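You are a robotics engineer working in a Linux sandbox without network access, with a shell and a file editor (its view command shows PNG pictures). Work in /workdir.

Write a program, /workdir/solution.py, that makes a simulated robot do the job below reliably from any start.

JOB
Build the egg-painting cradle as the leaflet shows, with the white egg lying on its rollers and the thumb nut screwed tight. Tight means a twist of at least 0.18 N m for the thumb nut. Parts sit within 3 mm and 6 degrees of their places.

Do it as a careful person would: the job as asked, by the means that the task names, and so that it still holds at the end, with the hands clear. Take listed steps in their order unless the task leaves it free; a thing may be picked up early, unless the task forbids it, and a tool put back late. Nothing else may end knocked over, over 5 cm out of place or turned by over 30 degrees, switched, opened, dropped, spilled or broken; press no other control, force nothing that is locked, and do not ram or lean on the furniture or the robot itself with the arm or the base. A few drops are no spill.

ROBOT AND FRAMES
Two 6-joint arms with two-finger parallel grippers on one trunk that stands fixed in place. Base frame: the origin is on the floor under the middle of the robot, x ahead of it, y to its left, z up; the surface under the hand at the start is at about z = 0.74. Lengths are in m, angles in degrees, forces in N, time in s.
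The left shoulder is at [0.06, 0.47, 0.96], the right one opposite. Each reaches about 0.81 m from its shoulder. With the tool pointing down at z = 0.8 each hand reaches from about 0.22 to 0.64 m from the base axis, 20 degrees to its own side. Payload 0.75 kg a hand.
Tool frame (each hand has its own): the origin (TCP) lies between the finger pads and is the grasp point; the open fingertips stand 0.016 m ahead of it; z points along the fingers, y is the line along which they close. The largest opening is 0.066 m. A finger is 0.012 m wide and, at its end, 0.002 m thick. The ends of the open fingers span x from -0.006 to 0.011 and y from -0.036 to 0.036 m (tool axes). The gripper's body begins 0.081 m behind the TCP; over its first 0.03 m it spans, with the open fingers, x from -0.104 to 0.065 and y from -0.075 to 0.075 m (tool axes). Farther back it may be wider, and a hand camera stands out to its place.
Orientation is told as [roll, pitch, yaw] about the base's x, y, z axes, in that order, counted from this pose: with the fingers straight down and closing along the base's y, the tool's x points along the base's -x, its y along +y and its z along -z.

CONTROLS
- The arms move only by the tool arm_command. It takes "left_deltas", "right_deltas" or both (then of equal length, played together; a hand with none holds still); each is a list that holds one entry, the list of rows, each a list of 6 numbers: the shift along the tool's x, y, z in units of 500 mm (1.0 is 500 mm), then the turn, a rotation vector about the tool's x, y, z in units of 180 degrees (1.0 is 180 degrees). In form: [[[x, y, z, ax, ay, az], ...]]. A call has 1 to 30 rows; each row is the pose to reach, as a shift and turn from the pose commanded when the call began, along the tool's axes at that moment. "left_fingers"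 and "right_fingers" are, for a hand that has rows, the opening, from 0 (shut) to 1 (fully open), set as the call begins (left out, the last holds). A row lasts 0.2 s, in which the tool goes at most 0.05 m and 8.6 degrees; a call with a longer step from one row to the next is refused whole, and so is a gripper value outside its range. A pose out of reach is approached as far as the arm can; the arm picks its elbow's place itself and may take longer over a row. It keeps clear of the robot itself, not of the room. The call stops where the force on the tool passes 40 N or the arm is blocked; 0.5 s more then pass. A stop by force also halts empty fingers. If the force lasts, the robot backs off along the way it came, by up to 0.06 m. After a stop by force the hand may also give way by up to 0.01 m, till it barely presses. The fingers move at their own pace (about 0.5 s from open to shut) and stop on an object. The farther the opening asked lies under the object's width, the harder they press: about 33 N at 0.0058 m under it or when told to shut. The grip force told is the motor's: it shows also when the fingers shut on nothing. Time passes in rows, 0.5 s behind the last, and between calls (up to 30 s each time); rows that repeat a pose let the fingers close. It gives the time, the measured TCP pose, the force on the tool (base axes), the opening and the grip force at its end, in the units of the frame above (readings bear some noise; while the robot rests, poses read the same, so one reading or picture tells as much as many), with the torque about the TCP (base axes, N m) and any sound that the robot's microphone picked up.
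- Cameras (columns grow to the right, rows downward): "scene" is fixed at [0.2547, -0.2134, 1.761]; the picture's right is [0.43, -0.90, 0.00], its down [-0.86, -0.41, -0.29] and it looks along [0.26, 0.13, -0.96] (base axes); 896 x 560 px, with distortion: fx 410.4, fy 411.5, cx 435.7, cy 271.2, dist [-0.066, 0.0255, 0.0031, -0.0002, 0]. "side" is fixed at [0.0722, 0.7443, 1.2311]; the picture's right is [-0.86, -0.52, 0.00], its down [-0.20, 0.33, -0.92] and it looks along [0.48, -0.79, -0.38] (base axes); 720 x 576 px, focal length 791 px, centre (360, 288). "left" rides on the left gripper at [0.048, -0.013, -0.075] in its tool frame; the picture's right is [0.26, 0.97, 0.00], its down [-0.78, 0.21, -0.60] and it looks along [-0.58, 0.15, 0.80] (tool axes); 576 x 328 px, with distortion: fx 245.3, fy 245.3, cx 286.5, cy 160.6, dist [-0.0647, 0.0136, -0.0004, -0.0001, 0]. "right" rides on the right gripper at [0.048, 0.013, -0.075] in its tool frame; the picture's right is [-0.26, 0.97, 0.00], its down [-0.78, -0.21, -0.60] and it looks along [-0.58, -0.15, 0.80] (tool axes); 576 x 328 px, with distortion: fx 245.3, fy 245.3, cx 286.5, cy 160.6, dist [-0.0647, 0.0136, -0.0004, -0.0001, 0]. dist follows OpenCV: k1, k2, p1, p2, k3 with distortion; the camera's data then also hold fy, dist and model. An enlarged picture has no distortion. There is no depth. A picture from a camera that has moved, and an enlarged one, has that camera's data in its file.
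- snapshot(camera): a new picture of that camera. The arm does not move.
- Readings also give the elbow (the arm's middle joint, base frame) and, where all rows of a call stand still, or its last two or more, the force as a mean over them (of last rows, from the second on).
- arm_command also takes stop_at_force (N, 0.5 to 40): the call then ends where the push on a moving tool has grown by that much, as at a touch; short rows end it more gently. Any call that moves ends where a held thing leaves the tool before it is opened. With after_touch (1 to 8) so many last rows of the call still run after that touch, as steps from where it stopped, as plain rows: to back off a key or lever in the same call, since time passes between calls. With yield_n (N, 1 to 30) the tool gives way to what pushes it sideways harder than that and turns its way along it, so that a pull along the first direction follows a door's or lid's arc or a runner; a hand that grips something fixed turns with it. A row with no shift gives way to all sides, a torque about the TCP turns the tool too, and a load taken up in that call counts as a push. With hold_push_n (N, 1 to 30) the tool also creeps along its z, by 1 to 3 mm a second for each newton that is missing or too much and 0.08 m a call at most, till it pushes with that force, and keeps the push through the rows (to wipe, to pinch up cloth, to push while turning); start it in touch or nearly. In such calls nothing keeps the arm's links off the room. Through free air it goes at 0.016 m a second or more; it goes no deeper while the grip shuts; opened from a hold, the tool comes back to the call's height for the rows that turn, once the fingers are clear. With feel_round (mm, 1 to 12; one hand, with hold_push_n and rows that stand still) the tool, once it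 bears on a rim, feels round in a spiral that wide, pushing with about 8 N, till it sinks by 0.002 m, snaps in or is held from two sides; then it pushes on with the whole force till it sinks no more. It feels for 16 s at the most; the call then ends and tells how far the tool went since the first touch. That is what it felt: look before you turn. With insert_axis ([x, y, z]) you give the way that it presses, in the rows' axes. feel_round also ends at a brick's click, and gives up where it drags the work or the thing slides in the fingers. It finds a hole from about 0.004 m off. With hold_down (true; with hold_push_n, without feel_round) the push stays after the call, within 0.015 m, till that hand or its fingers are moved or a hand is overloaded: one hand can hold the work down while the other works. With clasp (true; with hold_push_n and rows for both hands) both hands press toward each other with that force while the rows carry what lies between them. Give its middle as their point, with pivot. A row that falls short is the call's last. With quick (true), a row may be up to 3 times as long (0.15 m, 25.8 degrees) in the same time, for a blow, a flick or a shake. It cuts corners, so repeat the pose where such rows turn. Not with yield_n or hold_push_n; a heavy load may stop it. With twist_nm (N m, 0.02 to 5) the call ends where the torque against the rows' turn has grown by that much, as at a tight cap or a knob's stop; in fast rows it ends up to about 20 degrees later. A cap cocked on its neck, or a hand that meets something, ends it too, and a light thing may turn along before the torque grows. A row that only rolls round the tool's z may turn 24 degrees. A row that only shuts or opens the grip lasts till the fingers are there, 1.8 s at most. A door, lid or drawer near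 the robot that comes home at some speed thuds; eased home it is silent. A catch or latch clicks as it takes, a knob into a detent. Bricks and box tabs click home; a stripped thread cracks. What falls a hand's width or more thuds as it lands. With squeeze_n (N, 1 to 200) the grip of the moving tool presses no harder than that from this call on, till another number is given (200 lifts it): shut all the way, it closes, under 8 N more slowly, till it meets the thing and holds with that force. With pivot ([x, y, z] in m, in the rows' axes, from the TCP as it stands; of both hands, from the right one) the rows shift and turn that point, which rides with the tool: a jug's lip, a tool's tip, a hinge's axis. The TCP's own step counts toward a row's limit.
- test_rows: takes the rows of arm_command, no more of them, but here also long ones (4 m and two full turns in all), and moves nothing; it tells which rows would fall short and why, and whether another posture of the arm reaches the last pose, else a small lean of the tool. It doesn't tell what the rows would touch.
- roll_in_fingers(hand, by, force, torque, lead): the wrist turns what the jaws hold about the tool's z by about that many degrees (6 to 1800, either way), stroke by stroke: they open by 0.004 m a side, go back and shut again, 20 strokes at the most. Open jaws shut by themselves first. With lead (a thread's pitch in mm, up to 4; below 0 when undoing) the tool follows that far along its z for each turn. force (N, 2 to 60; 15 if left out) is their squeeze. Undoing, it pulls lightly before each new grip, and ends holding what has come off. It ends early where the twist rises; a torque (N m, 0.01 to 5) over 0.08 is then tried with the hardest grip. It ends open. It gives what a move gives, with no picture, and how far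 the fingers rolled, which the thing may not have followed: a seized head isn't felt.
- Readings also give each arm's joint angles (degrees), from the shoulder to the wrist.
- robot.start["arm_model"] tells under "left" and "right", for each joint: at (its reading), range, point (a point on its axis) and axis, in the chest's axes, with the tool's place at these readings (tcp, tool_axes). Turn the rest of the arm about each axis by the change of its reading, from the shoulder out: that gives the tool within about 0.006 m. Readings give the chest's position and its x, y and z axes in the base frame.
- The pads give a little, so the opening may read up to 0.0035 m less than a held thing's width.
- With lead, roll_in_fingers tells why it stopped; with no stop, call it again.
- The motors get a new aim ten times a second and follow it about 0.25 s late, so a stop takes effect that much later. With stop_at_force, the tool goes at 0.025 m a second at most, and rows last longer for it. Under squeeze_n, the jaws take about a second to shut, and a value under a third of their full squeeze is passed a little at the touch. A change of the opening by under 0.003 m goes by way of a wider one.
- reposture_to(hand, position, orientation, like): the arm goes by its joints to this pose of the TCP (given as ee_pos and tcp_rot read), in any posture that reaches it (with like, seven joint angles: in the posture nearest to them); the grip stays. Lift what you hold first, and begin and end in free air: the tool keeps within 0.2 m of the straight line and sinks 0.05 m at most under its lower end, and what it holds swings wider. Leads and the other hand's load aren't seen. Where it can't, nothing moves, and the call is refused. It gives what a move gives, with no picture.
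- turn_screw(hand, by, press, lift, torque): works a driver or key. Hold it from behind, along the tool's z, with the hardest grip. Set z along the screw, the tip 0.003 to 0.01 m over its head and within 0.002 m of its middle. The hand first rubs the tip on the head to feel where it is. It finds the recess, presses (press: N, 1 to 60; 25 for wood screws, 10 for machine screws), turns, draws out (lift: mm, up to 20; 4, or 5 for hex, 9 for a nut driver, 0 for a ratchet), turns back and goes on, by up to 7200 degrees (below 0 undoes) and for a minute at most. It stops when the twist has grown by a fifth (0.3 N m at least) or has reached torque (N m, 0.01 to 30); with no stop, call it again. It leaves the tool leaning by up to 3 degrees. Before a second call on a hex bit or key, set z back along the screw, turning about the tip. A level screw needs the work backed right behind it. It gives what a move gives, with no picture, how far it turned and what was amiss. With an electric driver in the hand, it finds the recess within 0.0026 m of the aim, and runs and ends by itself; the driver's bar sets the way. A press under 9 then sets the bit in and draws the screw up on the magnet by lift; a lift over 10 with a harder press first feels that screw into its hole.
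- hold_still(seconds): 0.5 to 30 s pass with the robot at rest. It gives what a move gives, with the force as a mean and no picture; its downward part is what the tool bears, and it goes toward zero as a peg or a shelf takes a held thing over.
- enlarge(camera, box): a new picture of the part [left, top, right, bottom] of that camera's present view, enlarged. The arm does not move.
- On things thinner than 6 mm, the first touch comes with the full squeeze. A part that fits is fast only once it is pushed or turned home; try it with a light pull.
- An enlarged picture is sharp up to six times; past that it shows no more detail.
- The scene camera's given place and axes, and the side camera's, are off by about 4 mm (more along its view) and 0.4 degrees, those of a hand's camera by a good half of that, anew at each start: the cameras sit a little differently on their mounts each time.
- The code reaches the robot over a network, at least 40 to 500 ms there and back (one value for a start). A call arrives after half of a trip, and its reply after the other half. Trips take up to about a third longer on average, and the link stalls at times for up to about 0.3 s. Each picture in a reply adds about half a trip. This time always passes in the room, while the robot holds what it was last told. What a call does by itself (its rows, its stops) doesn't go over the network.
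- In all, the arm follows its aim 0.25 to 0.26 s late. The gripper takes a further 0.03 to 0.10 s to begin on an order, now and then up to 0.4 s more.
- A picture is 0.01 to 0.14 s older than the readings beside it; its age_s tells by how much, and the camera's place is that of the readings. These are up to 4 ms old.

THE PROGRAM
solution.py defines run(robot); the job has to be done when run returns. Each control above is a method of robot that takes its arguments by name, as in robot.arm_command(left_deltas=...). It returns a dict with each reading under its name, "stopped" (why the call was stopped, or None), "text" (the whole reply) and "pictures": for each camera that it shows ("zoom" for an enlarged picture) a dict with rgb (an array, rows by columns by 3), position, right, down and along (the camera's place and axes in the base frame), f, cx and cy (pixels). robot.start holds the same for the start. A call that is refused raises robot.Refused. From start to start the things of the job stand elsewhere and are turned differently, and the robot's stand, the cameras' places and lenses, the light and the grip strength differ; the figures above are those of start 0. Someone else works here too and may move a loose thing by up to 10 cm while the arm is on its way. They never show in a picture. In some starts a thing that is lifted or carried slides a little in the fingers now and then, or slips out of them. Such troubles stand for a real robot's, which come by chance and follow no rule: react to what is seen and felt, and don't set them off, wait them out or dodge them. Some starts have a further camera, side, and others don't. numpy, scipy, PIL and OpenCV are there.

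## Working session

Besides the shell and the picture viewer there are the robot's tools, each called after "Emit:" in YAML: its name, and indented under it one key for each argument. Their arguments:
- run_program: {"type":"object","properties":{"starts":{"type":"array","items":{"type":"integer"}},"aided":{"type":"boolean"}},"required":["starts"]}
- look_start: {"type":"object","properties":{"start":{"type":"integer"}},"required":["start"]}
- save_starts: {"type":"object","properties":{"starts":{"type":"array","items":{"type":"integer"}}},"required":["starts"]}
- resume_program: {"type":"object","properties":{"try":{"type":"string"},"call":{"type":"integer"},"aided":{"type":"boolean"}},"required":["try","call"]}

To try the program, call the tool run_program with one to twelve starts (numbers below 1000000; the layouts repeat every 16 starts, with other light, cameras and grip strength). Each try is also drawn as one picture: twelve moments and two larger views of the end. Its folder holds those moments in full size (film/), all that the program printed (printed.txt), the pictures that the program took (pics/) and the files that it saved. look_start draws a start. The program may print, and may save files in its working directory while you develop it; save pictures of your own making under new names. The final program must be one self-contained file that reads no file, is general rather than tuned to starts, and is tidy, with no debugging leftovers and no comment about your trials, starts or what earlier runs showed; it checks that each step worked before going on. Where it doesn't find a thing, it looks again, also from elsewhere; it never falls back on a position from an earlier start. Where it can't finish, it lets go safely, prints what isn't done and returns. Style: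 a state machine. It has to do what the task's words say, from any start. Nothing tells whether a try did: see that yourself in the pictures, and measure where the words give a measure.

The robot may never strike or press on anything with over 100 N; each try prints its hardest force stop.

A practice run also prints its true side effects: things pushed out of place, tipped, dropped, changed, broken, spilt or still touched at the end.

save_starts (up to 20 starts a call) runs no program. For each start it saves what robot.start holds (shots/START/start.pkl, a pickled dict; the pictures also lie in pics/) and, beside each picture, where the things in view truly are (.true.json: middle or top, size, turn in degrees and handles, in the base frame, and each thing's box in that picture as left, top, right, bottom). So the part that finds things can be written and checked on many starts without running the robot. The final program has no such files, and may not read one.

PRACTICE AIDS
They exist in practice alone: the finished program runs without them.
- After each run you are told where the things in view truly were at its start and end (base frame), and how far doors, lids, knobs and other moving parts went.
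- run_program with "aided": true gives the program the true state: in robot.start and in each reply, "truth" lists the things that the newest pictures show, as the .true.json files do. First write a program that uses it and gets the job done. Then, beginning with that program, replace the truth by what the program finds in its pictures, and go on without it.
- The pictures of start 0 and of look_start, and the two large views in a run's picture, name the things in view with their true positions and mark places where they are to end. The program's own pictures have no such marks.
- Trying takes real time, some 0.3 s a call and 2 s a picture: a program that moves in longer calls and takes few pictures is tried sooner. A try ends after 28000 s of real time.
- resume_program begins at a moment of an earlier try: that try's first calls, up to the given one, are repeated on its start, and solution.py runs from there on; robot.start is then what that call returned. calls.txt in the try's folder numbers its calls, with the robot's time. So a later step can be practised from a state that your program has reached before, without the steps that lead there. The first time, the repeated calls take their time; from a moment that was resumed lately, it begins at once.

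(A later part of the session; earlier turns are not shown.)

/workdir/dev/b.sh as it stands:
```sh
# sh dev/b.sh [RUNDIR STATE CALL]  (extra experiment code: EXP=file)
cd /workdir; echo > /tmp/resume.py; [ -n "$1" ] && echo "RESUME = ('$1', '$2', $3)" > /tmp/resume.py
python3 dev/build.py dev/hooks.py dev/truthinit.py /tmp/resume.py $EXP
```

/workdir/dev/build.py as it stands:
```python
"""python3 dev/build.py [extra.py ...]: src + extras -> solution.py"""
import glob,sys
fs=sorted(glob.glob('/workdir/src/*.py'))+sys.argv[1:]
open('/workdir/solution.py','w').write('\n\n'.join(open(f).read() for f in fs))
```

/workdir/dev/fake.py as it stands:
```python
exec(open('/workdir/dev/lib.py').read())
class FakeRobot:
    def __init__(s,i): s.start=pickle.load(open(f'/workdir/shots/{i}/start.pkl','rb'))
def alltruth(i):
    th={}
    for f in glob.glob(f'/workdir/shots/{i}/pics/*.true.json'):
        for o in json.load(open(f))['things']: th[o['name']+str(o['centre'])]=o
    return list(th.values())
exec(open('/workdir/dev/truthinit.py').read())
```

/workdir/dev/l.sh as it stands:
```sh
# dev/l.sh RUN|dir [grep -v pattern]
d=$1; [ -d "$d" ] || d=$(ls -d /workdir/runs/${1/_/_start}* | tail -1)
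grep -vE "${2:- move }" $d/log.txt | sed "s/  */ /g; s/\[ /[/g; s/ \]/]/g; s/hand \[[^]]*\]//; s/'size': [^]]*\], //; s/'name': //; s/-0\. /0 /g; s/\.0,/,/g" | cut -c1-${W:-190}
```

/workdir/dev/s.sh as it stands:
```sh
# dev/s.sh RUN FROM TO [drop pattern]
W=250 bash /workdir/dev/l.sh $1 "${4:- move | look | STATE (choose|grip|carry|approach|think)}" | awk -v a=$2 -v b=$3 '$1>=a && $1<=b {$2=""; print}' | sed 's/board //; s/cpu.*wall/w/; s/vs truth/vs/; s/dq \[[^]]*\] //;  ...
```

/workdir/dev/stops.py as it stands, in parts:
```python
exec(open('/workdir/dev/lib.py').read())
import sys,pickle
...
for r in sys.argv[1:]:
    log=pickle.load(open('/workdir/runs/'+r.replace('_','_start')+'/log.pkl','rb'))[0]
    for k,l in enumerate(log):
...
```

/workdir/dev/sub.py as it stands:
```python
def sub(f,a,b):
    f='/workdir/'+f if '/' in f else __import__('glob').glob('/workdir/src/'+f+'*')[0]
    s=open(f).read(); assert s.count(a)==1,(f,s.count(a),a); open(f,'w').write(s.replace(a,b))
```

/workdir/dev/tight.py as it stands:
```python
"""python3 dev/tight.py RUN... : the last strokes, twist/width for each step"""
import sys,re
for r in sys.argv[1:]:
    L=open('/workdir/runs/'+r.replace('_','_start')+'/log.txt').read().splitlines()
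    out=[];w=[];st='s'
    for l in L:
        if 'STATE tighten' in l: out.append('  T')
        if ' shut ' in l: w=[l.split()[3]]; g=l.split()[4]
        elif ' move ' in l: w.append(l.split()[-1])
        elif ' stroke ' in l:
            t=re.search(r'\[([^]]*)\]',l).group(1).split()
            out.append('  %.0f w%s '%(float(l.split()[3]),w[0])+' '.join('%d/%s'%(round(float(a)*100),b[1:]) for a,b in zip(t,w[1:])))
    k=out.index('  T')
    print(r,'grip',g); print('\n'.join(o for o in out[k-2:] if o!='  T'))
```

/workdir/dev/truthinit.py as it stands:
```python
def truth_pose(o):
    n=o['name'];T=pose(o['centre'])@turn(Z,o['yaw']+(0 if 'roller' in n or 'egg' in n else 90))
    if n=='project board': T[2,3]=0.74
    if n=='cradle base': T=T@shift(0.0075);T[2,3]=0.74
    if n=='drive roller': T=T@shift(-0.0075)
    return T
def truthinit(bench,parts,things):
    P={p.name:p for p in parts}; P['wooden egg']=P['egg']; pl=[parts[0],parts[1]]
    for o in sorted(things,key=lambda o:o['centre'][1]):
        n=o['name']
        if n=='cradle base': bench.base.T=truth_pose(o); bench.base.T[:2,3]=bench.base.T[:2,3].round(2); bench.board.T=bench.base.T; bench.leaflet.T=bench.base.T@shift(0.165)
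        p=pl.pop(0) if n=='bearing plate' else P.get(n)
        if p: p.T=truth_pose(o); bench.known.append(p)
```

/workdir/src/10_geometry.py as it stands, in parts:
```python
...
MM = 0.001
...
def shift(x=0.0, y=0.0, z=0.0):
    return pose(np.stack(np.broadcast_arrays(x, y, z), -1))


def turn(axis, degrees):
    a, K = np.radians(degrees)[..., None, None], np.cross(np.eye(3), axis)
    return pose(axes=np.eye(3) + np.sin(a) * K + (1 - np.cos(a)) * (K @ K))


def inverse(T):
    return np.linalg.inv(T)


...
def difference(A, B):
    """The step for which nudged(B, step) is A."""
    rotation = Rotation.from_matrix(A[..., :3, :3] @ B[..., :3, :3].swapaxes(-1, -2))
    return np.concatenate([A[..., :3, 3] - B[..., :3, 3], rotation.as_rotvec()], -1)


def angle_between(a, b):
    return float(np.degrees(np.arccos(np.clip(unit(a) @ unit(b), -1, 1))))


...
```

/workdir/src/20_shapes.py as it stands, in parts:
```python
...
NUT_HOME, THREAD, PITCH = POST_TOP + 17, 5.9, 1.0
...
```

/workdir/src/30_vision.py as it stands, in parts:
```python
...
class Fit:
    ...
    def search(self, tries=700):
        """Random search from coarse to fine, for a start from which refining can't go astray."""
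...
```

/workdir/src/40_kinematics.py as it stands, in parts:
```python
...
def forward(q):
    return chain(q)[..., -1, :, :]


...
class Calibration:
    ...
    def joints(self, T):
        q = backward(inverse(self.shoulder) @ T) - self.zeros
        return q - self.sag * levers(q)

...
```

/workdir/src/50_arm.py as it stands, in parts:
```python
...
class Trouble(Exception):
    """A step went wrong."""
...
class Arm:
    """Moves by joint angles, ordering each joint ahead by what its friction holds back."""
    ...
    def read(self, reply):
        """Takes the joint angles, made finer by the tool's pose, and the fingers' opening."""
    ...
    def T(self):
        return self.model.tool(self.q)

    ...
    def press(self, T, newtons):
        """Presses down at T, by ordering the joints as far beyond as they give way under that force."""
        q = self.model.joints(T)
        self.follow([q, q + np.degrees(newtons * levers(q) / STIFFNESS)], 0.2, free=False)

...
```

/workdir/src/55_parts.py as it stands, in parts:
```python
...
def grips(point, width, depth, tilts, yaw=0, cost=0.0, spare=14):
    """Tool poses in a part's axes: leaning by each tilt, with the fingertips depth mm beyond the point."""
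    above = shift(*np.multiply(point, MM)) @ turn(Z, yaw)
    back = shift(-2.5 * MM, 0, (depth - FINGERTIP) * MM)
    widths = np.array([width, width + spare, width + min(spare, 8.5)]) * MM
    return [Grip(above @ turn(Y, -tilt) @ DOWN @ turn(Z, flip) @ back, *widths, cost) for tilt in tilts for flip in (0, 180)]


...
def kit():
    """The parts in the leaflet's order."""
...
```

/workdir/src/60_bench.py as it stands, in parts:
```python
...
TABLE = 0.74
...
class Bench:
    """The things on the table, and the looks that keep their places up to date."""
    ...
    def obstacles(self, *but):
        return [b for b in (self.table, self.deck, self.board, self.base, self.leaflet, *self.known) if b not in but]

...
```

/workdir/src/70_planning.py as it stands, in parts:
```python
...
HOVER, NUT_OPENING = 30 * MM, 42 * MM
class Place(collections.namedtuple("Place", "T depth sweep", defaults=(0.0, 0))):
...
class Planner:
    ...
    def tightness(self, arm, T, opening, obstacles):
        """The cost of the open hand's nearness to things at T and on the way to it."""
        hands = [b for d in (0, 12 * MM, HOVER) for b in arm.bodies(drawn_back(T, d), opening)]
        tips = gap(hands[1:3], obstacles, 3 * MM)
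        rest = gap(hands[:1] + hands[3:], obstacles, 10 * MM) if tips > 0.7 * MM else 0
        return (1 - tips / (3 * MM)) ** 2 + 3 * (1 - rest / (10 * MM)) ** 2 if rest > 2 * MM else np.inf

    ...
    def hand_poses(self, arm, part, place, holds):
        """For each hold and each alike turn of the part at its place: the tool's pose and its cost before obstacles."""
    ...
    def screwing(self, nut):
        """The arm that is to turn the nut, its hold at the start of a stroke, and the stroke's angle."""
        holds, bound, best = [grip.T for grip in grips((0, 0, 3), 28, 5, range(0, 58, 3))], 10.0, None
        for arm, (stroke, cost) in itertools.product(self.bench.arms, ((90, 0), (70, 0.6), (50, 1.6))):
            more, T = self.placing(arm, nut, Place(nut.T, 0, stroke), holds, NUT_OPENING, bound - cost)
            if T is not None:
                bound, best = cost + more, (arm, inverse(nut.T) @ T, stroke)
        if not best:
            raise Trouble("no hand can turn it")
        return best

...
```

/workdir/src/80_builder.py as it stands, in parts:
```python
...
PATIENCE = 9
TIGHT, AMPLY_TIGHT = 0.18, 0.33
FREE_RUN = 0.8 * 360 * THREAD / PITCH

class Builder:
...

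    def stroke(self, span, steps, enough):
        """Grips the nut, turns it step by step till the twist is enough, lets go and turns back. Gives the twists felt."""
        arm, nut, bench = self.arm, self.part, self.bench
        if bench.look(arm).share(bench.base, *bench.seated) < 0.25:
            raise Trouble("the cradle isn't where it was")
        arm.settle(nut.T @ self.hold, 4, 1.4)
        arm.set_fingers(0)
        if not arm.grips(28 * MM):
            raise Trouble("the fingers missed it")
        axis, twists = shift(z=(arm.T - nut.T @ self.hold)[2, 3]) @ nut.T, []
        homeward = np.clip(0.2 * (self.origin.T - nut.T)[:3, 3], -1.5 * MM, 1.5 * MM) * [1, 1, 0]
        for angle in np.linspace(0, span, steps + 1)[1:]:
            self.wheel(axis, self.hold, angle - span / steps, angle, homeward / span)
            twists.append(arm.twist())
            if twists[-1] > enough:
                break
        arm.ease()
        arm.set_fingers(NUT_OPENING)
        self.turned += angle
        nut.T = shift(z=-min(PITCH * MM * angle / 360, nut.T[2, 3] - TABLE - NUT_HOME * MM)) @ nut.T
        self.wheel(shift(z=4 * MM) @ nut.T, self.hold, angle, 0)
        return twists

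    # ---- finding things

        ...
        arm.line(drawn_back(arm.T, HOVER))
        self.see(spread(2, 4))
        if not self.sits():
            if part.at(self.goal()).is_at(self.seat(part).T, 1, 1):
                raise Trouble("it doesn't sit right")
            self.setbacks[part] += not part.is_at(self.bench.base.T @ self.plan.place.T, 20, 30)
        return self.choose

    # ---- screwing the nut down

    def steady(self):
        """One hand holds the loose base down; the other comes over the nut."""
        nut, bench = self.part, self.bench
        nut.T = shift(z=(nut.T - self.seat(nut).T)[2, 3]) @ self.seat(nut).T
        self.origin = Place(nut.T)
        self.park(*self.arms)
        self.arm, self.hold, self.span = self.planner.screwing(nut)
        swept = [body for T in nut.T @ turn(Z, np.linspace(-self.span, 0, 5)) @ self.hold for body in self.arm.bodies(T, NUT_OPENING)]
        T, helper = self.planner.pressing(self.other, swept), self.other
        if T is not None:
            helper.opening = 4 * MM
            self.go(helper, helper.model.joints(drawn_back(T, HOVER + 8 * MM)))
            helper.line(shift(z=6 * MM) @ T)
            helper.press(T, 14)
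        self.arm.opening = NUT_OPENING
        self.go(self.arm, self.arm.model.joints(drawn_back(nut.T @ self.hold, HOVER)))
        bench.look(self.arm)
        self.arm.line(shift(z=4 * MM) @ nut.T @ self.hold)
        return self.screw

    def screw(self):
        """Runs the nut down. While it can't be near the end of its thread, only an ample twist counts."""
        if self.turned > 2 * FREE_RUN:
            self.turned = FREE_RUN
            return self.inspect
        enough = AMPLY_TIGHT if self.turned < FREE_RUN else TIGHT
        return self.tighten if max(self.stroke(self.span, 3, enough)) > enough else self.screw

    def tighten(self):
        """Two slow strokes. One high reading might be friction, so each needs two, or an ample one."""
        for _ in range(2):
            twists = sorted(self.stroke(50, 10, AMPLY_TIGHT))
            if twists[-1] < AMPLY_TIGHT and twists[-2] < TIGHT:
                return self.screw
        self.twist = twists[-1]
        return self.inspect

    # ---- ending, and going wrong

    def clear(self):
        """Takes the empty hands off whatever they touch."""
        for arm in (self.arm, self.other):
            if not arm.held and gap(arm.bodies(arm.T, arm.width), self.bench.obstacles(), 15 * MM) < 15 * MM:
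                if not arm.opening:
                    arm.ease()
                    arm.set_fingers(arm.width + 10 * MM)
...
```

```bash
cd /workdir && cat > dev/strokes.py <<'E'
"""python3 dev/strokes.py RUN...: postures, errors and drift of the free-running strokes"""
exec(open('/workdir/dev/lib.py').read())
import re
np.set_printoptions(precision=1,suppress=True,linewidth=200)
for r in sys.argv[1:]:
    d='/workdir/runs/'+r.replace('_','_start')
    L=open(d+'/log.txt').read().splitlines()
    log,looks,moves=pickle.load(open(d+'/log.pkl','rb'))
    a=[int(l.split()[0]) for l in L if 'screwing' in l][0]; side=[l.split()[3] for l in L if 'screwing' in l][0]
    b=min(int(l.split()[0]) for l in L if ('STATE tighten' in l or 'STATE recover' in l) and int(l.split()[0])>a)
    shuts=[int(l.split()[0]) for l in L if ' shut ' in l and a<int(l.split()[0])<b][:-1]
    E=[];Q=[]
    for s in shuts:
        ms=[m for m in moves if m[0]>s][:3]
        E.append([difference(forward(m[4]),forward(m[3][-1]))[:3]*1e3 for m in ms]); Q.append([ms[0][2],ms[2][4]])
    E=np.array(E);Q=np.array(Q)
    se=np.array([[float(x) for x in re.search(r'\[([^]]*)\]',l).group(1).split()] for l in L if ' shut ' in l and a<int(l.split()[0])<b])
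    dr=[l for l in L if ' stroke ' in l and int(l.split()[0])<=b][-2]
    print(r,side,len(shuts),Q.mean(0)[0].round(),Q.mean(0)[1].round(),'|',re.sub(' +',' ',dr.split('drift')[1]))
    print('    shut',se.mean(0),se.std(0),'steps',*E.mean(0),'helperF',[l for l in L if 'screwing' in l][0].split('[')[-1])
E
OPENBLAS_NUM_THREADS=1 python3 dev/strokes.py 026_81 026_84 026_86 026_90 026_92 026_93 026_94 026_95 024_64 024_67 024_71 024_72 024_73 024_75 | sed 's/  */ /g; s/\[ /[/g'
```

```text
026_81 left 31 [-50. 48. 55. 37. 44. -58.] [-34. 52. 47. -34. 53. 60.] | [2.86 -1.05 -5.8 ] -1.7
 shut [-0.1 0. -0.3] [0.5 0.7 1.2] steps [-0.2 0.1 0. ] [0. -0.7 -0.4] [-0.2 -1.2 0. ] helperF 3.6, 1.7, 7.9]
026_84 left 32 [-49. 50. 52. 35. 44. -53.] [-33. 54. 44. -36. 53. 64.] | [4.93 -2.53 -5.86] 0.0
 shut [-0.2 -0. -0.1] [0.5 0.6 1.1] steps [-0.2 0.2 0. ] [0.1 -0.6 -0.1] [0. -1. 0.4] helperF 5.9, 6.9, 10.0]
026_86 right 23 [32. 44. 61. 33. 60. -75.] [51. 40. 68. -36. 51. 64.] | [0.57 -0.52 -5.75] 1.8
 shut [-0.1 -0.1 -0.1] [0.6 0.6 1.3] steps [-0.2 -0.2 0. ] [-0.1 0. -0.1] [-0.2 0.2 -0.3] helperF 4.2, -6.5, 9.2]
026_90 left 23 [-53. 45. 60. 39. 54. -74.] [-32. 48. 56. -43. 59. 72.] | [0.66 -0.66 -5.75] -0.1
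 shut [0. 0. -0.4] [0.4 0.6 1.1] steps [-0.3 -0.3 0.3] [-0.1 -0.4 -0. ] [-0.3 -0.3 -0.3] helperF 2.0, 0.0, 8.6]
026_92 right 46 [33. 58. 41. 36. 41. -50.] [46. 57. 43. -41. 40. 54.] | [3.62 1.01 -5.89] 4.6
 shut [0.1 -0. 0.1] [0.5 0.5 1. ] steps [-0.2 0.1 0.1] [-0.1 0.5 0.1] [-0.3 0.7 0.1] helperF 1.4, -2.1, 9.0]
026_93 left 32 [-49. 52. 48. 37. 53. -60.] [-31. 49. 54. -42. 46. 64.] | [2.2 -0.09 -6.22] -0.3
 shut [-0.2 -0.1 -0.1] [0.5 0.5 1.1] steps [-0.5 -0.1 0.2] [-0.1 -0.4 -0.1] [-0.2 -0.5 -0.1] helperF 6.4, 4.2, 9.4]
026_94 right 23 [34. 51. 50. 39. 62. -75.] [55. 45. 60. -42. 50. 69.] | [1. 0.98 -5.63] 4.5
 shut [-0.1 0.1 -0.4] [0.5 0.7 1.3] steps [-0.2 0.2 -0. ] [-0.2 0.5 -0. ] [-0.5 0.8 -0.2] helperF 3.9, -2.9, 7.6]
026_95 right 16 [32. 55. 41. 39. 56. -61.] [48. 48. 54. -31. 43. 54.] | [6.37 7.79 -3.11] 6.0
 shut [-0.1 0.3 -0.4] [0.7 0.4 1.5] steps [-0.4 -0.1 -0.5] [0.3 -0.1 -0.7] [-0. 0.5 -0.3] helperF 5.0, -3.2, 8.5]
024_64 left 31 [-51. 54. 46. 44. 54. -68.] [-33. 50. 54. -43. 45. 62.] | [4.18 -8.25 -5.85] -3.3
 shut [-0. 0. -0.2] [0.6 0.7 1.3] steps [-0.4 0.2 0.2] [0.4 0.1 0.1] [0.6 -0.2 0. ] helperF 7.7, 5.2, 11.3]
024_67 left 23 [-55. 46. 57. 40. 54. -69.] [-36. 47. 57. -35. 55. 71.] | [2.01 1.66 -5.75] 1.5
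 shut [0.1 0.2 0.2] [0.5 0.6 1.2] steps [-0.1 0.2 0.3] [0.3 -0.3 -0.2] [0.1 -0.8 -0.2] helperF 6.7, 5.7, 10.1]
024_71 left 31 [-51. 51. 51. 43. 47. -57.] [-34. 53. 47. -34. 52. 65.] | [2.26 1.64 -5.67] 2.7
 shut [0.1 0. 0.4] [0.6 0.7 1.1] steps [-0.3 -0.6 0. ] [-0. -0.9 -0.2] [-0.6 -0.9 -0. ] helperF 6.3, 5.2, 9.1]
024_72 right 23 [36. 51. 51. 35. 62. -72.] [56. 48. 54. -45. 57. 70.] | [-1.99 -2.49 -5.75] -2.0
 shut [0.2 0.1 0.3] [0.5 0.6 1. ] steps [-0. 0.4 -0.2] [0. 0.5 -0.4] [-0.3 0.6 -0.4] helperF 3.3, -4.1, 8.0]
024_73 left 23 [-54. 48. 56. 42. 58. -71.] [-33. 48. 55. -40. 60. 73.] | [0.2 0.71 -5.41] 2.4
 shut [-0.1 0. -0.1] [0.4 0.4 1.1] steps [-0.6 -0.3 0. ] [-0.4 -0.8 -0.2] [-0.8 -0.9 -0.2] helperF 4.6, 3.0, 10.0]
024_75 right 24 [28. 48. 55. 41. 56. -71.] [48. 48. 54. -40. 57. 72.] | [-0.53 2.01 -5.38] 2.1
 shut [-0.2 -0.1 -0.2] [0.6 0.6 0.9] steps [-0. 0.1 -0. ] [0.3 0.5 -0.1] [-0.2 0.4 -0.1] helperF 10.7, -9.3, 11.0]
```

```bash
cd /workdir && cat > /tmp/t2.py <<'E'
exec(open('/workdir/dev/fake.py').read())
r=FakeRobot(0); arms=[Arm(r,s) for s in('left','right')]; b=Bench(r,arms); parts=kit(); P=Planner(b)
for xy in [(.54,.03),(.49,.03),(.49,-.07),(.49,-.02),(.54,-.07),(.59,-.02),(.54,-.02),(.59,0)]:
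    b.board.T=b.base.T=shift(*xy,TABLE); b.leaflet.T=b.base.T@shift(.165)
    for p in parts: p.T=b.base.T@p.seat
    b.known=list(parts); nut=parts[-1]
    holds=[g.T for g in grips((0,0,3),28,5,range(0,58,3))]
    a,h,s=P.screwing(nut); q=a.model.joints(nut.T@turn(Z,np.linspace(-s,0,9))@h)
    print(xy,'now',a.side,s,'tilt %.0f elbow %.0f pitch %.0f'%(angle_between(h[:3,2],-Z),q[:,2].min(),q[:,4].min()),end=' | ')
    for s in (90,70,50,40):
        best=[]
        for a in arms:
            poses,c=P.hand_poses(a,nut,Place(nut.T,0,s),holds); k=np.unravel_index(c.argmin(),c.shape); T=poses[k]; h=inverse(nut.T)@T
            q=a.model.joints(nut.T@turn(Z,np.linspace(-s,0,9))@h)
            best.append((c.min(),'%d: %.2f+%.1f t%.0f e%.0f p%.0f;'%(s,c.min(),P.tightness(a,T,NUT_OPENING,P.obstacles(nut)),angle_between(h[:3,2],-Z),q[:,2].min(),q[:,4].min())))
        print(min(best)[1],end=' ')
    print()
E
OPENBLAS_NUM_THREADS=1 python3 /tmp/t2.py
```

```text
(0.54, 0.03) now left 70 tilt 45 elbow 48 pitch 26 | 90: 2.16+0.0 t48 e37 p21; 70: 1.29+0.0 t45 e48 p26; 50: 0.94+0.0 t42 e54 p31; 40: 0.70+0.0 t42 e59 p31; 
(0.49, 0.03) now left 90 tilt 42 elbow 57 pitch 25 | 90: 0.87+0.0 t42 e57 p25; 70: 0.54+0.0 t39 e62 p30; 50: 0.36+0.0 t39 e68 p30; 40: 0.36+0.0 t39 e69 p30; 
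(0.49, -0.07) now right 90 tilt 36 elbow 61 pitch 32 | 90: 0.54+0.0 t36 e61 p32; 70: 0.33+0.0 t36 e68 p32; 50: 0.25+0.0 t36 e73 p31; 40: 0.20+0.0 t33 e73 p37; 
(0.49, -0.02) now right 90 tilt 42 elbow 54 pitch 26 | 90: 0.92+0.0 t42 e54 p26; 70: 0.63+0.0 t39 e60 p31; 50: 0.43+0.0 t39 e66 p31; 40: 0.41+0.0 t39 e66 p31; 
(0.54, -0.07) now right 90 tilt 42 elbow 49 pitch 27 | 90: 1.20+0.0 t42 e49 p27; 70: 0.70+0.0 t42 e59 p27; 50: 0.53+0.0 t39 e63 p32; 40: 0.43+0.0 t39 e65 p32; 
(0.59, -0.02) now right 50 tilt 51 elbow 41 pitch 24 | 90: inf+0.0 t0 e11 p101; 70: 3.97+0.0 t54 e27 p18; 50: 1.91+0.0 t51 e41 p24; 40: 1.68+0.0 t48 e43 p29; 
(0.54, -0.02) now right 70 tilt 45 elbow 45 pitch 27 | 90: 2.56+0.0 t48 e33 p22; 70: 1.51+0.0 t45 e45 p27; 50: 0.92+0.0 t45 e55 p27; 40: 0.85+0.0 t42 e56 p32; 
(0.59, 0) now left 50 tilt 54 elbow 34 pitch 21 | 90: inf+0.0 t0 e11 p101; 70: inf+0.0 t0 e11 p101; 50: 2.55+0.0 t54 e34 p21; 40: 1.92+0.0 t51 e41 p27; 
```

```bash
cd /workdir
grep -n "TROUBLE" runs/026_start{84,86,92,93}/log.txt | cut -c1-120; W=170 bash dev/s.sh 026_86 190 400 " move | look | STATE (choose|grip|approach|think|enter|lower|release)|shut" | head -70
```

```text
runs/026_start84/log.txt:321:409 755 TROUBLE it isn't where it was
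runs/026_start86/log.txt:208:265 473 TROUBLE the right arm stopped: stopped in row 8 (right hand): the held thing left t
runs/026_start86/log.txt:294:368 652 TROUBLE the right arm stopped: stopped in row 17 (right hand): the held thing left 
runs/026_start86/log.txt:309:384 679 TROUBLE no hand can get at it
runs/026_start92/log.txt:227:298 571 TROUBLE it isn't where it was
runs/026_start93/log.txt:356:452 763 TROUBLE it isn't down in its place
191 off [65.7 167.8 -5.5] 2.5 w 65.9
191 refit left plate 0.87/0/777.3 0.87/0/777.3
191 plan 1.1 left [-45. 44. 93. 85. 33. 59.] w 8 [-0.7 0. -0.6] [-15. 50. 43.]
196 off [65.6 166.6 -5.4] 0.6 w 22.5
202 STATE carry left plate w 396
205 off [66.6 168.2 24.4] 0.7 w 7.0
213 off [3.4 -0.7 35.7] 0.6 w 7.0
220 off [2.5 -1.1 20.2] 4.5 w 7.0
230 off [0.0 -0.5 1.] 1.3 w 7.0
239 off [-0.1 -0.0 1.0] 0.4 w 16.9
239 STATE locate plain roller w 470
249 off [84.8 -188.2 -39.9] 0.3 w 65.5
249 refit plain roller 0.80/0/763.1 0.79/0/763.1
249 plan 0.7 right [25. 47. 73. -8. 50. 115.] w 6 [0. 0. -1.] [2. 0. 63.]
255 off [85.1 -188.4 -40.3] 0.3 w 20.0
261 STATE carry plain roller w 502
264 off [85.2 -188.1 -10.8] 0.7 w 4.8
265 STOPPED stopped in row 8 (right hand): the held thing left the tool; the commanded pose is now the measured one
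265 TROUBLE the right arm stopped: stopped in row 8 (right hand): the held thing left the tool; the commanded pose is now the measured one
265 STATE recover plain roller w 509
268 STATE survey plain roller w 511
272 found [487.6 -71.7 740.] ('thumb nut', [404, -367, 747.0]) ('pen guide', [434, -231, 751.0]) ('egg', [371, 41, 768.0]) ('drive roller', [524, -263, 756.0]) ('plain ro
272 STATE locate plain roller w 529
281 refit plain roller 0.76/0/772.3 0.76/0/772.3 0.75/0/772.3 0.75/0/772.3 0.75/0/772.3 0.75/0/772.3 0.53/33/765.6
281 off [100.6 -181.1 -30.6] 1.8 w 65.8
281 refit plain roller 0.75/0/772.3 0.75/0/772.3
281 plan 0.8 right [27. 45. 78. -18. 40. 125.] w 6 [0. 0. -1.] [2. 0. 63.]
286 off [100.6 -181.1 -30.7] 1.8 w 19.6
292 STATE carry plain roller w 573
295 off [101.3 -181.2 -4.6] 1.6 w 4.9
304 off [2.8 0.2 28.7] 0.6 w 4.9
311 off [-0.2 -0.6 16.4] 0.1 w 4.9
322 off [0.0 0.1 18.3] 0.2 w 4.9
335 off [0.2 0.6 2.0] 0.5 w 4.9
344 off [0.5 1.1 0.9] 0.1 w 14.8
344 STATE locate drive roller w 664
354 off [66.5 -188.2 -39.9] 0.3 w 65.9
354 refit drive roller 0.77/0/763.1 0.58/180/763.1
354 plan 0.2 right [25. 44. 78. -3. 57. 113.] w 6 [0. 0. -1.] [-32. 0. 63.]
359 off [66.5 -188.1 -39.7] 0.2 w 19.7
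364 STATE carry drive roller w 697
367 off [65.3 -187.5 -10.2] 0.4 w 4.9
368 STOPPED stopped in row 17 (right hand): the held thing left the tool; the commanded pose is now the measured one
368 TROUBLE the right arm stopped: stopped in row 17 (right hand): the held thing left the tool; the commanded pose is now the measured one
368 STATE recover drive roller w 705
371 STATE survey drive roller w 708
375 found [487.7 -70.7 740.] ('thumb nut', [403, -367, 747.0]) ('pen guide', [434, -231, 751.0]) ('egg', [371, 41, 767.0]) ('drive roller', [528, -113, 755.0])
375 STATE locate drive roller w 723
384 refit drive roller 0.42/0/731.9 0.29/29/765.9 0.26/58/755.8 0.26/37/779.3 0.25/33/769.9 0.16/6/763.5 0.08/39/754.0
384 off [82.7 -45.9 -73.6] 26.5 w 65.8
384 refit drive roller 0.37/0/729.6 0.26/178/729.6
384 TROUBLE no hand can get at it
384 STATE recover drive roller w 746
384 STATE survey drive roller w 746
388 found [487.7 -70.7 740.] ('thumb nut', [403, -367, 747.0]) ('pen guide', [434, -231, 751.0]) ('egg', [371, 41, 767.0]) ('drive roller', [525, -113, 757.0])
388 STATE locate drive roller w 765
396 refit drive roller 0.36/0/759.0 0.26/17/777.5 0.26/10/771.4 0.26/15/775.9 0.25/18/755.3 0.24/33/756.2 0.18/40/763.3
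400 refit drive roller 0.85/0/788.8 0.47/90/699.6 0.38/4/786.0 0.34/51/732.5 0.30/24/761.2 0.29/16/772.9 0.26/15/772.8
400 off [67. -52.6 -14.2] 35.7 w 65.8
400 refit drive roller 0.85/0/788.8 0.70/180/788.8
400 plan 2.6 right [30. 47. 73. 17. 48. 83.] w 6 [0.1 0. -0.9] [-32. 0. 63.]
```

```bash
cd /workdir && P=" move | STATE (choose|grip|think|release)|shut"; W=170 bash dev/s.sh 026_84 392 428 "$P"; echo; W=170 bash dev/s.sh 026_92 283 312 "$P"; echo; W=170 bash dev/s.sh 026_93 425 490 "STATE (choose|grip|think|release)|shut| look "
```

```text
399 refit thumb nut 0.91/0/747.4 0.89/0/747.4 0.77/180/751.3 0.40/115/751.6 0.34/39/749.9
399 look right 0.9 base 0.3 [-0.0 0.0 -0.0] thumb nut 0.9 [-0.1 1.9 -0.1 -123.6 -129.1 3.6]
399 off [-152.0 -319.6 -141.4] 0.0 w 65.9
399 refit thumb nut 0.92/0/747.4 0.76/180/751.4
399 plan 2.6 right [5. 46. 97. 47. 69. -147.] w 28 [0.7 0. -0.6] [32. 0 149.]
399 STATE approach thumb nut w 796
405 look right 0.9 base 0.0 [0. 0. 0.] thumb nut 0.0 [1.7 2.3 3.2 -2.2 -0.2 -0.0]
409 look right 0.9 base 0.0 [0 0. -0.] thumb nut 0.0 [20.3 5.4 4.3 -12.2 0.4 -0.2]
409 TROUBLE it isn't where it was
409 STATE recover thumb nut w 812
409 STATE survey thumb nut w 812
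413 found [535.5 17.1 740.] ('thumb nut', [423, -378, 743.0])
413 STATE locate thumb nut w 823
422 look right 0.9 base 0.0 [0. 0 -0.] thumb nut 0.9 [-0.0 2.0 3.7 0.0 0.9 -0.1]
422 off [-144.5 -392.9 -141.8] 0.2 w 65.9
422 refit thumb nut 0.93/0/747.0 0.77/180/751.0
422 plan 2.8 right [35. 49. 89. -38. 79. 147.] w 28 [0.7 0. -0.6] [32. 0. 149.]
422 STATE approach thumb nut w 841
426 look right 0.0 base 0.0 [0. 0. -0.] thumb nut 0.9 [-0.5 0.1 0.1 -0.7 0.1 -0.]
426 off [-145.0 -392.8 -141.7] 0.6 w 42.2

291 look right 0.9 base 0.0 [0.0 0 0.0] drive roller 0.7 [0.2 0.7 1.5 0.3 -1.0 1.7]
291 off [-27.8 -331.9 -51.5] 108.8 w 65.9
291 refit drive roller 0.70/0/751.5 0.58/180/751.5
291 plan 2.2 right [15. 43. 84. -2. 53. -3.] w 6 [0. 0. -1.] [-32. 0. 63.]
291 STATE approach drive roller w 604
295 look right 0.9 base 0.0 [0. 0. -0.] drive roller 0.1 [2.3 -11.9 0.0 0.0 0.3 0.2]
298 look right 0.9 base 0.0 [0. 0 -0.] drive roller 0.1 [2.4 -12.5 -0.9 -0.5 1.4 -0.4]
298 TROUBLE it isn't where it was
298 STATE recover drive roller w 616
299 STATE survey drive roller w 618
303 found [592.6 -28.9 740.] ('thumb nut', [488, -138, 753.0]) ('pen guide', [534, -184, 759.0]) ('egg', [320, 31, 763.0]) ('drive roller', [467, -397, 752.0])
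303 STATE locate drive roller w 636
312 refit drive roller 0.69/0/752.0 0.69/0/752.0 0.69/0/751.9 0.68/0/752.0 0.68/0/752.0 0.68/0/752.0 0.68/0/752.0
312 look right 0.9 base 0.1 [0. -0.0 0.] drive roller 0.7 [0.4 0.3 0.0 -27.4 -12.1 2.4]
312 off [-92.8 -368. -51.0] 109.5 w 65.5
312 refit drive roller 0.69/0/752.0 0.53/180/752.0
312 plan 2.2 right [12. 33. 104. -2. 42. -6.] w 6 [0. 0. -1.] [-32. 0. 63.]
312 STATE approach drive roller w 660

425 off [0.5 2.6 33.1] 2.9 w 23.2
426 move right err [0.2 0.2 0.2] F [0.4, 1.5, -0.2] w 23.2
426 STATE enter pen guide w 795
427 move right err [-0.4 0.2 -5.0] F [-1.8, -2.1, -1.0] w 23.2
433 off [-0.0 0.1 10.0] 0.3 w 23.2
434 move right err [0.6 0.6 3.4] F [-2.6, -3.4, -0.5] w 23.2
435 move right err [0.3 -0.4 -0.5] F [1.7, 2.2, -0.2] w 23.2
436 move right err [0.1 -0.1 1.1] F [-0.1, 1, -0.9] w 23.2
437 move right err [-0.2 1.1 1.4] F [-3.4, -6.6, -0.3] w 23.2
437 STATE lower pen guide w 821
438 move right err [-0.4 0.4 -2.6] F [5.2, 10.2, -0.4] w 23.2
444 off [-0.9 0.0 7.8] 14.7 w 23.2
445 move right err [-0.6 0.2 0.1] F [0.4, 0.2, -1.3] w 23.2
446 move right err [-0.7 -0.4 -0.2] F [3, 4, -0.4] w 23.2
452 off [-1.2 -0.5 5.3] 12.3 w 23.2
452 TROUBLE it isn't down in its place
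452 STATE recover pen guide w 858
453 move right err [0.4 0.7 5.3] F [0.7, 0.6, -0.1] w 23.2
453 STATE carry pen guide w 865
459 refit pen guide 0.72/0/911.4 0.21/25/895.0 0.12/43/880.0 0.08/76/872.7 0.20/23/927.4 0.15/44/932.7 0.06/72/940.7
459 off [-1.1 0.6 40.4] 12.4 w 23.2
461 move left err [-1.7 0.1 -0.3] F [-2.6, 0.6, -1.3] w 66.0
462 move right err [-1.3 1.7 0.6] F [2.3, 1.7, -0.5] w 23.2
463 move left err [-1.1 0.2 0.0] F [-3.1, 2.6, -2.1] w 66.0
468 off [-80.0 -156.9 -95.7] 1.7 w 23.2
469 move right err [-1.6 -0.0 -0.3] F [-1.4, -2, -2.2] w 23.2
469 STATE enter pen guide w 907
470 move right err [-1.0 -0.9 -0.5] F [-2.9, -2.8, -1.5] w 23.2
475 off [-77.4 -159.9 -114.1] 0.6 w 23.2
476 move right err [0.2 0.1 0.5] F [-1, -1.1, -0.1] w 23.2
476 STATE lower pen guide w 917
477 move right err [0.4 0.4 0.8] F [0.5, 0.1, -1.0] w 23.2
478 move right err [1.5 0.8 3.1] F [-0.7, -2.7, 2.7] w 23.2
483 off [-74. -159.5 -117.2] 1.6 w 23.2
484 move right err [0.5 -0.7 0.8] F [-2, -2.5, -1.5] w 23.2
485 move right err [2.0 0.8 3.2] F [0.6, 0.1, -1.2] w 23.2
486 move right err [2.5 0.5 4.1] F [2.7, 1.6, 3.6] w 23.2
```

```bash
cd /workdir && python3 - <<'E'
exec(open('/workdir/dev/sub.py').read())
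sub('70', "((90, 0), (70, 0.6), (50, 1.6))", "((90, 0), (70, 0.35), (50, 0.65), (40, 0.95))")
sub('80', '''    def stroke(self, span, steps, enough):
        """Grips the nut, turns it step by step till the twist is enough, lets go and turns back. Gives the twists felt."""
        arm, nut, bench = self.arm, self.part, self.bench
''', '''    def stroke(self, steps):
        """Grips the nut, turns it step by step, lets go and turns back. Gives the twists felt if it stood fast, else None.

        A nut that stands fast prises the jaws apart with its corners; turning on would only work them off it.
        """
        arm, nut, bench, span = self.arm, self.part, self.bench, self.span
''')
sub('80', '''        axis, twists = shift(z=(arm.T - nut.T @ self.hold)[2, 3]) @ nut.T, []
        homeward = np.clip(0.2 * (self.origin.T - nut.T)[:3, 3], -1.5 * MM, 1.5 * MM) * [1, 1, 0]
''', '''        axis, twists, narrowest = shift(z=(arm.T - nut.T @ self.hold)[2, 3]) @ nut.T, [], arm.width
        homeward = np.clip(0.2 * (bench.board.T @ nut.seat - nut.T)[:3, 3], -1.5 * MM, 1.5 * MM) * [1, 1, 0]
''')
sub('80', '''            if twists[-1] > enough:
                break
''', '''            narrowest = min(narrowest, arm.width)
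            fast = twists[-1] > AMPLY_TIGHT or arm.width > narrowest + 0.55 * MM
            if fast or not arm.grips(28 * MM):
                break
''')
sub('80', '''        return twists

''', '''        return twists if fast else None

''')
s=open('/workdir/src/80_builder.py').read()
a=s.index('    def screw(self):'); b=s.index('    # ---- ending')
s=s[:a]+'''    def screw(self):
        """Runs the nut down, a stroke at a time."""
        if self.turned > 2 * FULL_RUN:
            self.turned = FULL_RUN
            return self.inspect
        if np.linalg.norm((self.part.T - self.origin.T)[:2, 3]) > 8 * MM:
            raise Trouble("the cradle has slid")
        return self.tighten if self.stroke(1 + self.span // 35) else self.screw

    def tighten(self):
        """Slow strokes, till the nut has stood fast twice, and once with twist enough."""
        twists = []
        for count in range(6):
            felt = self.stroke(self.span // 5)
            if not felt:
                return self.screw
            twists += felt[-2:]
            if count and max(twists) > TIGHT:
                self.twist = max(twists)
                return self.inspect
        raise Trouble("the fingers slip before it is tight")

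'''+s[b:]
s=s.replace("FREE_RUN = 0.8 * 360 * THREAD / PITCH","FULL_RUN = 360 * THREAD / PITCH").replace("TIGHT, AMPLY_TIGHT = 0.18, 0.33","TIGHT, AMPLY_TIGHT = 0.2, 0.35").replace("helper.press(T, 14)","helper.press(T, 22)")
open('/workdir/src/80_builder.py','w').write(s)
E
ls runs/026_start95/steady* runs/026_start90/steady*; sed -n '508,512p' runs/026_start95/calls.txt | cut -c1-150; sh dev/b.sh 026_start95 steady 510
```

```text
runs/026_start90/steady447.pkl
runs/026_start90/steady851.pkl
runs/026_start90/steady896.pkl
runs/026_start95/steady510.pkl
runs/026_start95/steady713.pkl
runs/026_start95/steady880.pkl
508 823.4 s enlarge
509 823.5 s enlarge
510 823.6 s enlarge
511 831.9 s arm_command
512 838.0 s arm_command
```

```bash
cd /workdir && sed -i 's|self.stroke(1 + self.span // 35)|self.stroke(1 + self.span // 19)|' src/80_builder.py && sh dev/b.sh 026_start95 steady 510
```

```text
(no output)
```

Emit:
resume_program:
  try: "026_start95"
  call: 510

```text
start 95: the program ran to its end; ended at 1949 s after 605 calls; force stops 0; side effects: none; picture: runs/027_start95/film.png
truly, at the start (base frame, m): bearing plate middle [0.59, 0.195, 0.777], turned -90.0 degrees; bearing plate middle [0.59, 0.135, 0.777], turned -90.0 degrees; plain roller middle [0.526, -0.301, 0.755], turned -57.0 degrees; drive roller middle [0.398, -0.15, 0.751], turned 89.0 degrees; wooden egg middle [0.363, 0.007, 0.762], turned 165.0 degrees; pen guide middle [0.485, -0.18, 0.751], turned -90.0 degrees; thumb nut middle [0.406, -0.289, 0.747], turned 97.0 degrees; egg-shaped soap middle [0.47, 0.64, 0.749], turned -170.0 degrees; cradle base middle [0.533, -0.02, 0.815], turned -90.0 degrees; project board middle [0.54, -0.02, 0.754], turned -90.0 degrees
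truly, at the end (base frame, m): bearing plate middle [0.52, 0.032, 0.784], turned -90.0 degrees; bearing plate middle [0.52, -0.068, 0.784], turned 90.0 degrees; plain roller middle [0.537, -0.018, 0.804], turned -90.0 degrees; drive roller middle [0.503, -0.025, 0.804], turned -90.0 degrees; wooden egg middle [0.52, -0.017, 0.83], turned -88.0 degrees; pen guide middle [0.557, -0.018, 0.871], turned -90.0 degrees; thumb nut middle [0.567, -0.018, 0.883], turned 146.0 degrees; egg-shaped soap middle [0.47, 0.64, 0.749], turned -170.0 degrees
thumb nut: the cradle has slid
Done: the cradle is built and its nut took 0.42 N m.
```

```bash
cd /workdir; grep -E "stroke|screwing|TROUBLE|found" runs/027_start95/log.txt | sed 's/  */ /g; s/.*stroke//; s/None drift//; s/\([0-9]\.[0-9]\)[0-9]*/\1/g' | tr '\n' '|' | cut -c1-3500
```

```text
10 859 screwing right [ 0.2 0.6 -0.7] [ 35. 47. 56. 34. 43. -50.] [6.6, -5.3, 14.4]| 50.0  [-0.9 0.6 -0.1] 0.8| 100.0  [-0.8 1.7 -0.2] 1.4| 150.0  [-1.2 2.0 -0.4] 1.4| 200.0  [-0.9 3.0 -0.5] 2.0| 250.0  [-0.3 4.0 -0.6] 2.5| 300.0  [ 0.0 4.4 -0.8] 2.9| 350.0  [ 0.2 4.2 -0.9] 2.9| 400.0  [ 0.4 4.4 -1.1] 3.1| 450.0  [ 0.2 4.8 -1.2] 3.3| 500.0  [ 0.2 4.8 -1.3] 3.2| 550.0  [ 0.4 5.0 -1.5] 3.3| 600.0  [ 0.2 4.8 -1.6] 3.2| 650.0  [ 0.2 4.7 -1.8] 3.2| 700.0  [ 0.1 4.6 -1.9] 3.1| 750.0  [ 0.2 4.9 -2.0] 3.3| 800.0  [ 0.7 5.6 -2.2] 3.8| 850.0  [ 0.7 5.4 -2.3] 3.8| 900.0  [ 0.7 5.5 -2.5 ] 3.7| 950.0  [ 0.7 5.4 -2.6] 3.7| 1000.0  [ 1.1 5.8 -2.7] 3.9| 1050.0  [ 1.3 6.1 -2.9] 4.1| 1100.0  [ 1.5 6.1 -3.0] 4.1| 1150.0  [ 1.4 6.2 -3.1] 4.3| 1200.0  [ 1.6 6.3 -3.3] 4.3| 1250.0  [ 1.5 6.3 -3.4] 4.2| 1300.0  [ 1.5 6.3 -3.6] 4.0| 1350.0  [ 1.5 6.2 -3.7] 3.9| 1400.0  [ 1.2 5.8 -3.8] 4.0| 1450.0  [ 1.4 5.9 -4.0] 3.9| 1500.0  [ 1.5 6.0 -4.1] 4.0| 1550.0  [ 2.1 6.6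 -4.3] 4.2| 1600.0  [ 1.9 6.5 -4.4] 4.1| 1650.0  [ 2.1 6.7 -4.5] 4.3| 1700.0  [ 2.3 6.7 -4.7] 4.4| 1750.0  [ 2.2 6.6 -4.8] 4.2| 1800.0  [ 2.4 6.9 -5. ] 4.4| 1850.0  [ 2.3 6.7 -5.1] 4.2| 1900.0  [ 2.3 6.6 -5.2] 4.1| 1950.0  [ 2.5 7.0 -5.4] 4.2| 2000.0  [ 2.6 7.1 -5.5] 4.3| 2050.0  [ 2.7 7.2 -5.5] 4.3| 2100.0  [ 3.0 7.5 -5.5] 4.5|484 1719 found [537.9 -19.2 740. ]|491 1744 screwing right [ 0.3 0.5 -0.7] [ 36. 46. 57. 31. 38. -43.] [5.4, -6.9, 13.8]| 2150.0  [-1.1 2.5 0. ] 4.8| 2200.0  [-1.9 2.5 0. ] 4.3| 2250.0  [-3.1 1.8 0. ] 3.2| 2300.0  [-3.6 1.6 0. ] 2.8| 2350.0  [-3.4 2.0 0. ] 2.7| 2383.3 [0.1 0.4 ] drift [-4.4 1.1 0. ] 2.1| 2413.3 [ 0.0 -0.0 0.0 -0.1 0.1 0.4] drift [-5.3 0.3 0. ] 1.3| 2448.3 [ 0.0 0.0 0.0 -0.1 0.0 0.1 0.3] drift [-5.6 -0.0 0. ] 1.0|
```

```bash
cd /workdir && sed -i 's/\[:2, 3\]) > 8 \* MM:/[:2, 3]) > 10 * MM:/' src/80_builder.py && cat dev/exp_drop.py; cat dev/replay.py dev/ov.py; python3 dev/ov.py 026_86 384 400
```

```text
def tweak(B):
    rng=np.random.default_rng(int(abs(B.robot.start['left_ee_pos'][0])*1e5)+int(B.robot.start['pictures']['scene']['rgb'].sum())%1000); done=set(); go=B.go
    def drop_go(arm,q):
        if arm.held and arm.held not in done and any(k in arm.held.name for k in DROP):
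            done.add(arm.held); f=rng.choice([0.02,0.25,0.5,0.75]); held=arm.held
            path=np.array([arm.q]+list(B.planner.path(arm,q))); mid=path[1]+(path[2]-path[1])*f if len(path)>2 else path[0]+(path[1]-path[0])*f
            arm.follow(list(path[1:2]) * (len(path)>2)+[mid],0.8)
            arm.set_fingers(arm.width+12*MM); B.robot.hold_still(seconds=1); LOG('DROPPED',held.name,f,held.position*1e3)
            arm.line(shift(z=0.03)@arm.T); arm.set_fingers(0)
            raise Trouble('dropped on purpose')
        go(arm,q)
    B.go=drop_go
    B.steady=B.leave
DROP=('plate','roller','egg','guide','nut')
"""python3 dev/replay.py 019_33 STATE CALL LAST [stmt]: runs the program from a saved state on the recorded replies"""
exec(open('/workdir/dev/fake.py').read())
import os
RUN=sys.argv[1].replace('_','_start',1); d='/workdir/runs/'+RUN; os.makedirs('/tmp/rp',exist_ok=True); os.chdir('/tmp/rp')
log=pickle.load(open(d+'/log.pkl','rb'))[0]
PIC=dict(zip([l[0] for l in log if l[1]=='enlarge'][::-1],sorted(glob.glob(d+'/pics/*zoom.png'),key=lambda f:int(f.split('/')[-1].split('_')[0]))[::-1]))
exec(open('/workdir/dev/hooks.py').read())
class End(BaseException): pass
class Replay:
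    class Refused(Exception): pass
    def __init__(s): s.start=pickle.load(open(d+'/start.pkl','rb')); s.n=int(sys.argv[3]); s.start={**s.start,**([l[3] for l in log[:s.n] if l[1]=='arm_command'] or [{}])[-1]}
    def next(s,ok):
        while s.n<int(sys.argv[4]):
            s.n+=1
            if ok(log[s.n-1]): REC.n=s.n-1; return dict(log[s.n-1][3])
        raise End
    def arm_command(s,**kw):
        key='left_deltas' if 'left_deltas' in kw else 'right_deltas'
        if s.n<len(log) and key not in log[s.n][2] and s.n<int(sys.argv[4]): REC.n-=1; return dict([l[3] for l in log[:s.n] if l[1]=='arm_command'][-1])
        r=s.next(lambda l:key in l[2])
        while len(kw[key][0])<30 and len(log[s.n-1][2][key][0])==30 and key in log[s.n][2]: r=s.next(lambda l:True)
        return r
    def hold_still(s,seconds):
        if any(l[1]=='hold_still' for l in log): return s.next(lambda l:l[1]=='hold_still')
        REC.n-=1; return dict([l[3] for l in log[:s.n] if l[1]=='arm_command'][-1])
    def enlarge(s,camera,box):
        r=s.next(lambda l:l[2].get('camera')==camera); r['pictures']={'zoom':loadpic(PIC[s.n])}; return r
_order=Arm.order
def order(a,p):
    try: _order(a,p)
    except Trouble: pass
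Arm.order=order
_lk=Bench.look; IMS=[]
def lk(*a,**k):
    fit=_lk(*a,**k); IMS[:]=[draw(v,fit.bodies,fit.others,400/v.size[1])[:400,:700] for v in fit.views]; return fit
Bench.look=lk
RESUME=(RUN,sys.argv[2],int(sys.argv[3]))
if len(sys.argv)>5: exec(sys.argv[5])
try: run(Replay())
except End: pass
os.system('bash /workdir/dev/l.sh /tmp/rp | head -40')
IMS=[np.pad(i,((0,400-i.shape[0]),(0,700-i.shape[1]),(0,0))) for i in IMS]; IMS+=[0*IMS[0]]*(len(IMS)%2)
cv2.imwrite('/tmp/m.png',np.vstack([np.hstack(IMS[i:i+2]) for i in range(0,len(IMS),2)]))
"""python3 dev/ov.py RUNDIR call... : overlays of the looks that ended at these calls (or plain pictures)"""
exec(open('/workdir/dev/fake.py').read())
import os
d=sys.argv[1]; d=d if '/' in d else '/workdir/runs/'+d.replace('_','_start')
log,LOOKS,MOVES=pickle.load(open(d+'/log.pkl','rb'))
r=FakeRobot(0); a=Arm(r,'left'); b=Bench(r,[a]); B={x.name:x for x in kit()+[b.table,b.board,b.base,b.leaflet,a.palm,a.finger,a.forearm]}
PIC=dict(zip([l[0] for l in log if l[1]=='enlarge'][::-1],sorted(glob.glob(d+'/pics/*zoom.png'),key=lambda f:int(f.split('/')[-1].split('_')[0]))[::-1]))
if os.path.exists('/tmp/m.png'): os.remove('/tmp/m.png')
H=int(os.environ.get('H',400)); ims=[]
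for n in map(int,sys.argv[2:]):
    L=[l for l in LOOKS if l[0]==n]
    if not L:
        im=cv2.imread(PIC[n]); ims.append(cv2.resize(im,None,fx=H/im.shape[0],fy=H/im.shape[0],interpolation=cv2.INTER_AREA)); continue
    _,tag,vs,bs,os_=L[-1]
    for k,T in vs:
        p=loadpic(PIC[k]); v=View(p,T)
        ims.append(draw(v,[B[n].at(T) for n,T in bs],[B[n].at(T) for n,T in os_ if n in B],H/p['rgb'].shape[0])[:H])
W=int(os.environ.get('W',1560)); rows=[[]]
for im in ims:
    if sum(i.shape[1] for i in rows[-1])+im.shape[1]>W: rows.append([])
    rows[-1].append(cv2.resize(im,(im.shape[1],H)))
rows=[np.hstack(r) for r in rows if r]; W=max(r.shape[1] for r in rows)
cv2.imwrite('/tmp/m.png',np.vstack([np.pad(r,((0,0),(0,W-r.shape[1]),(0,0))) for r in rows]))
```

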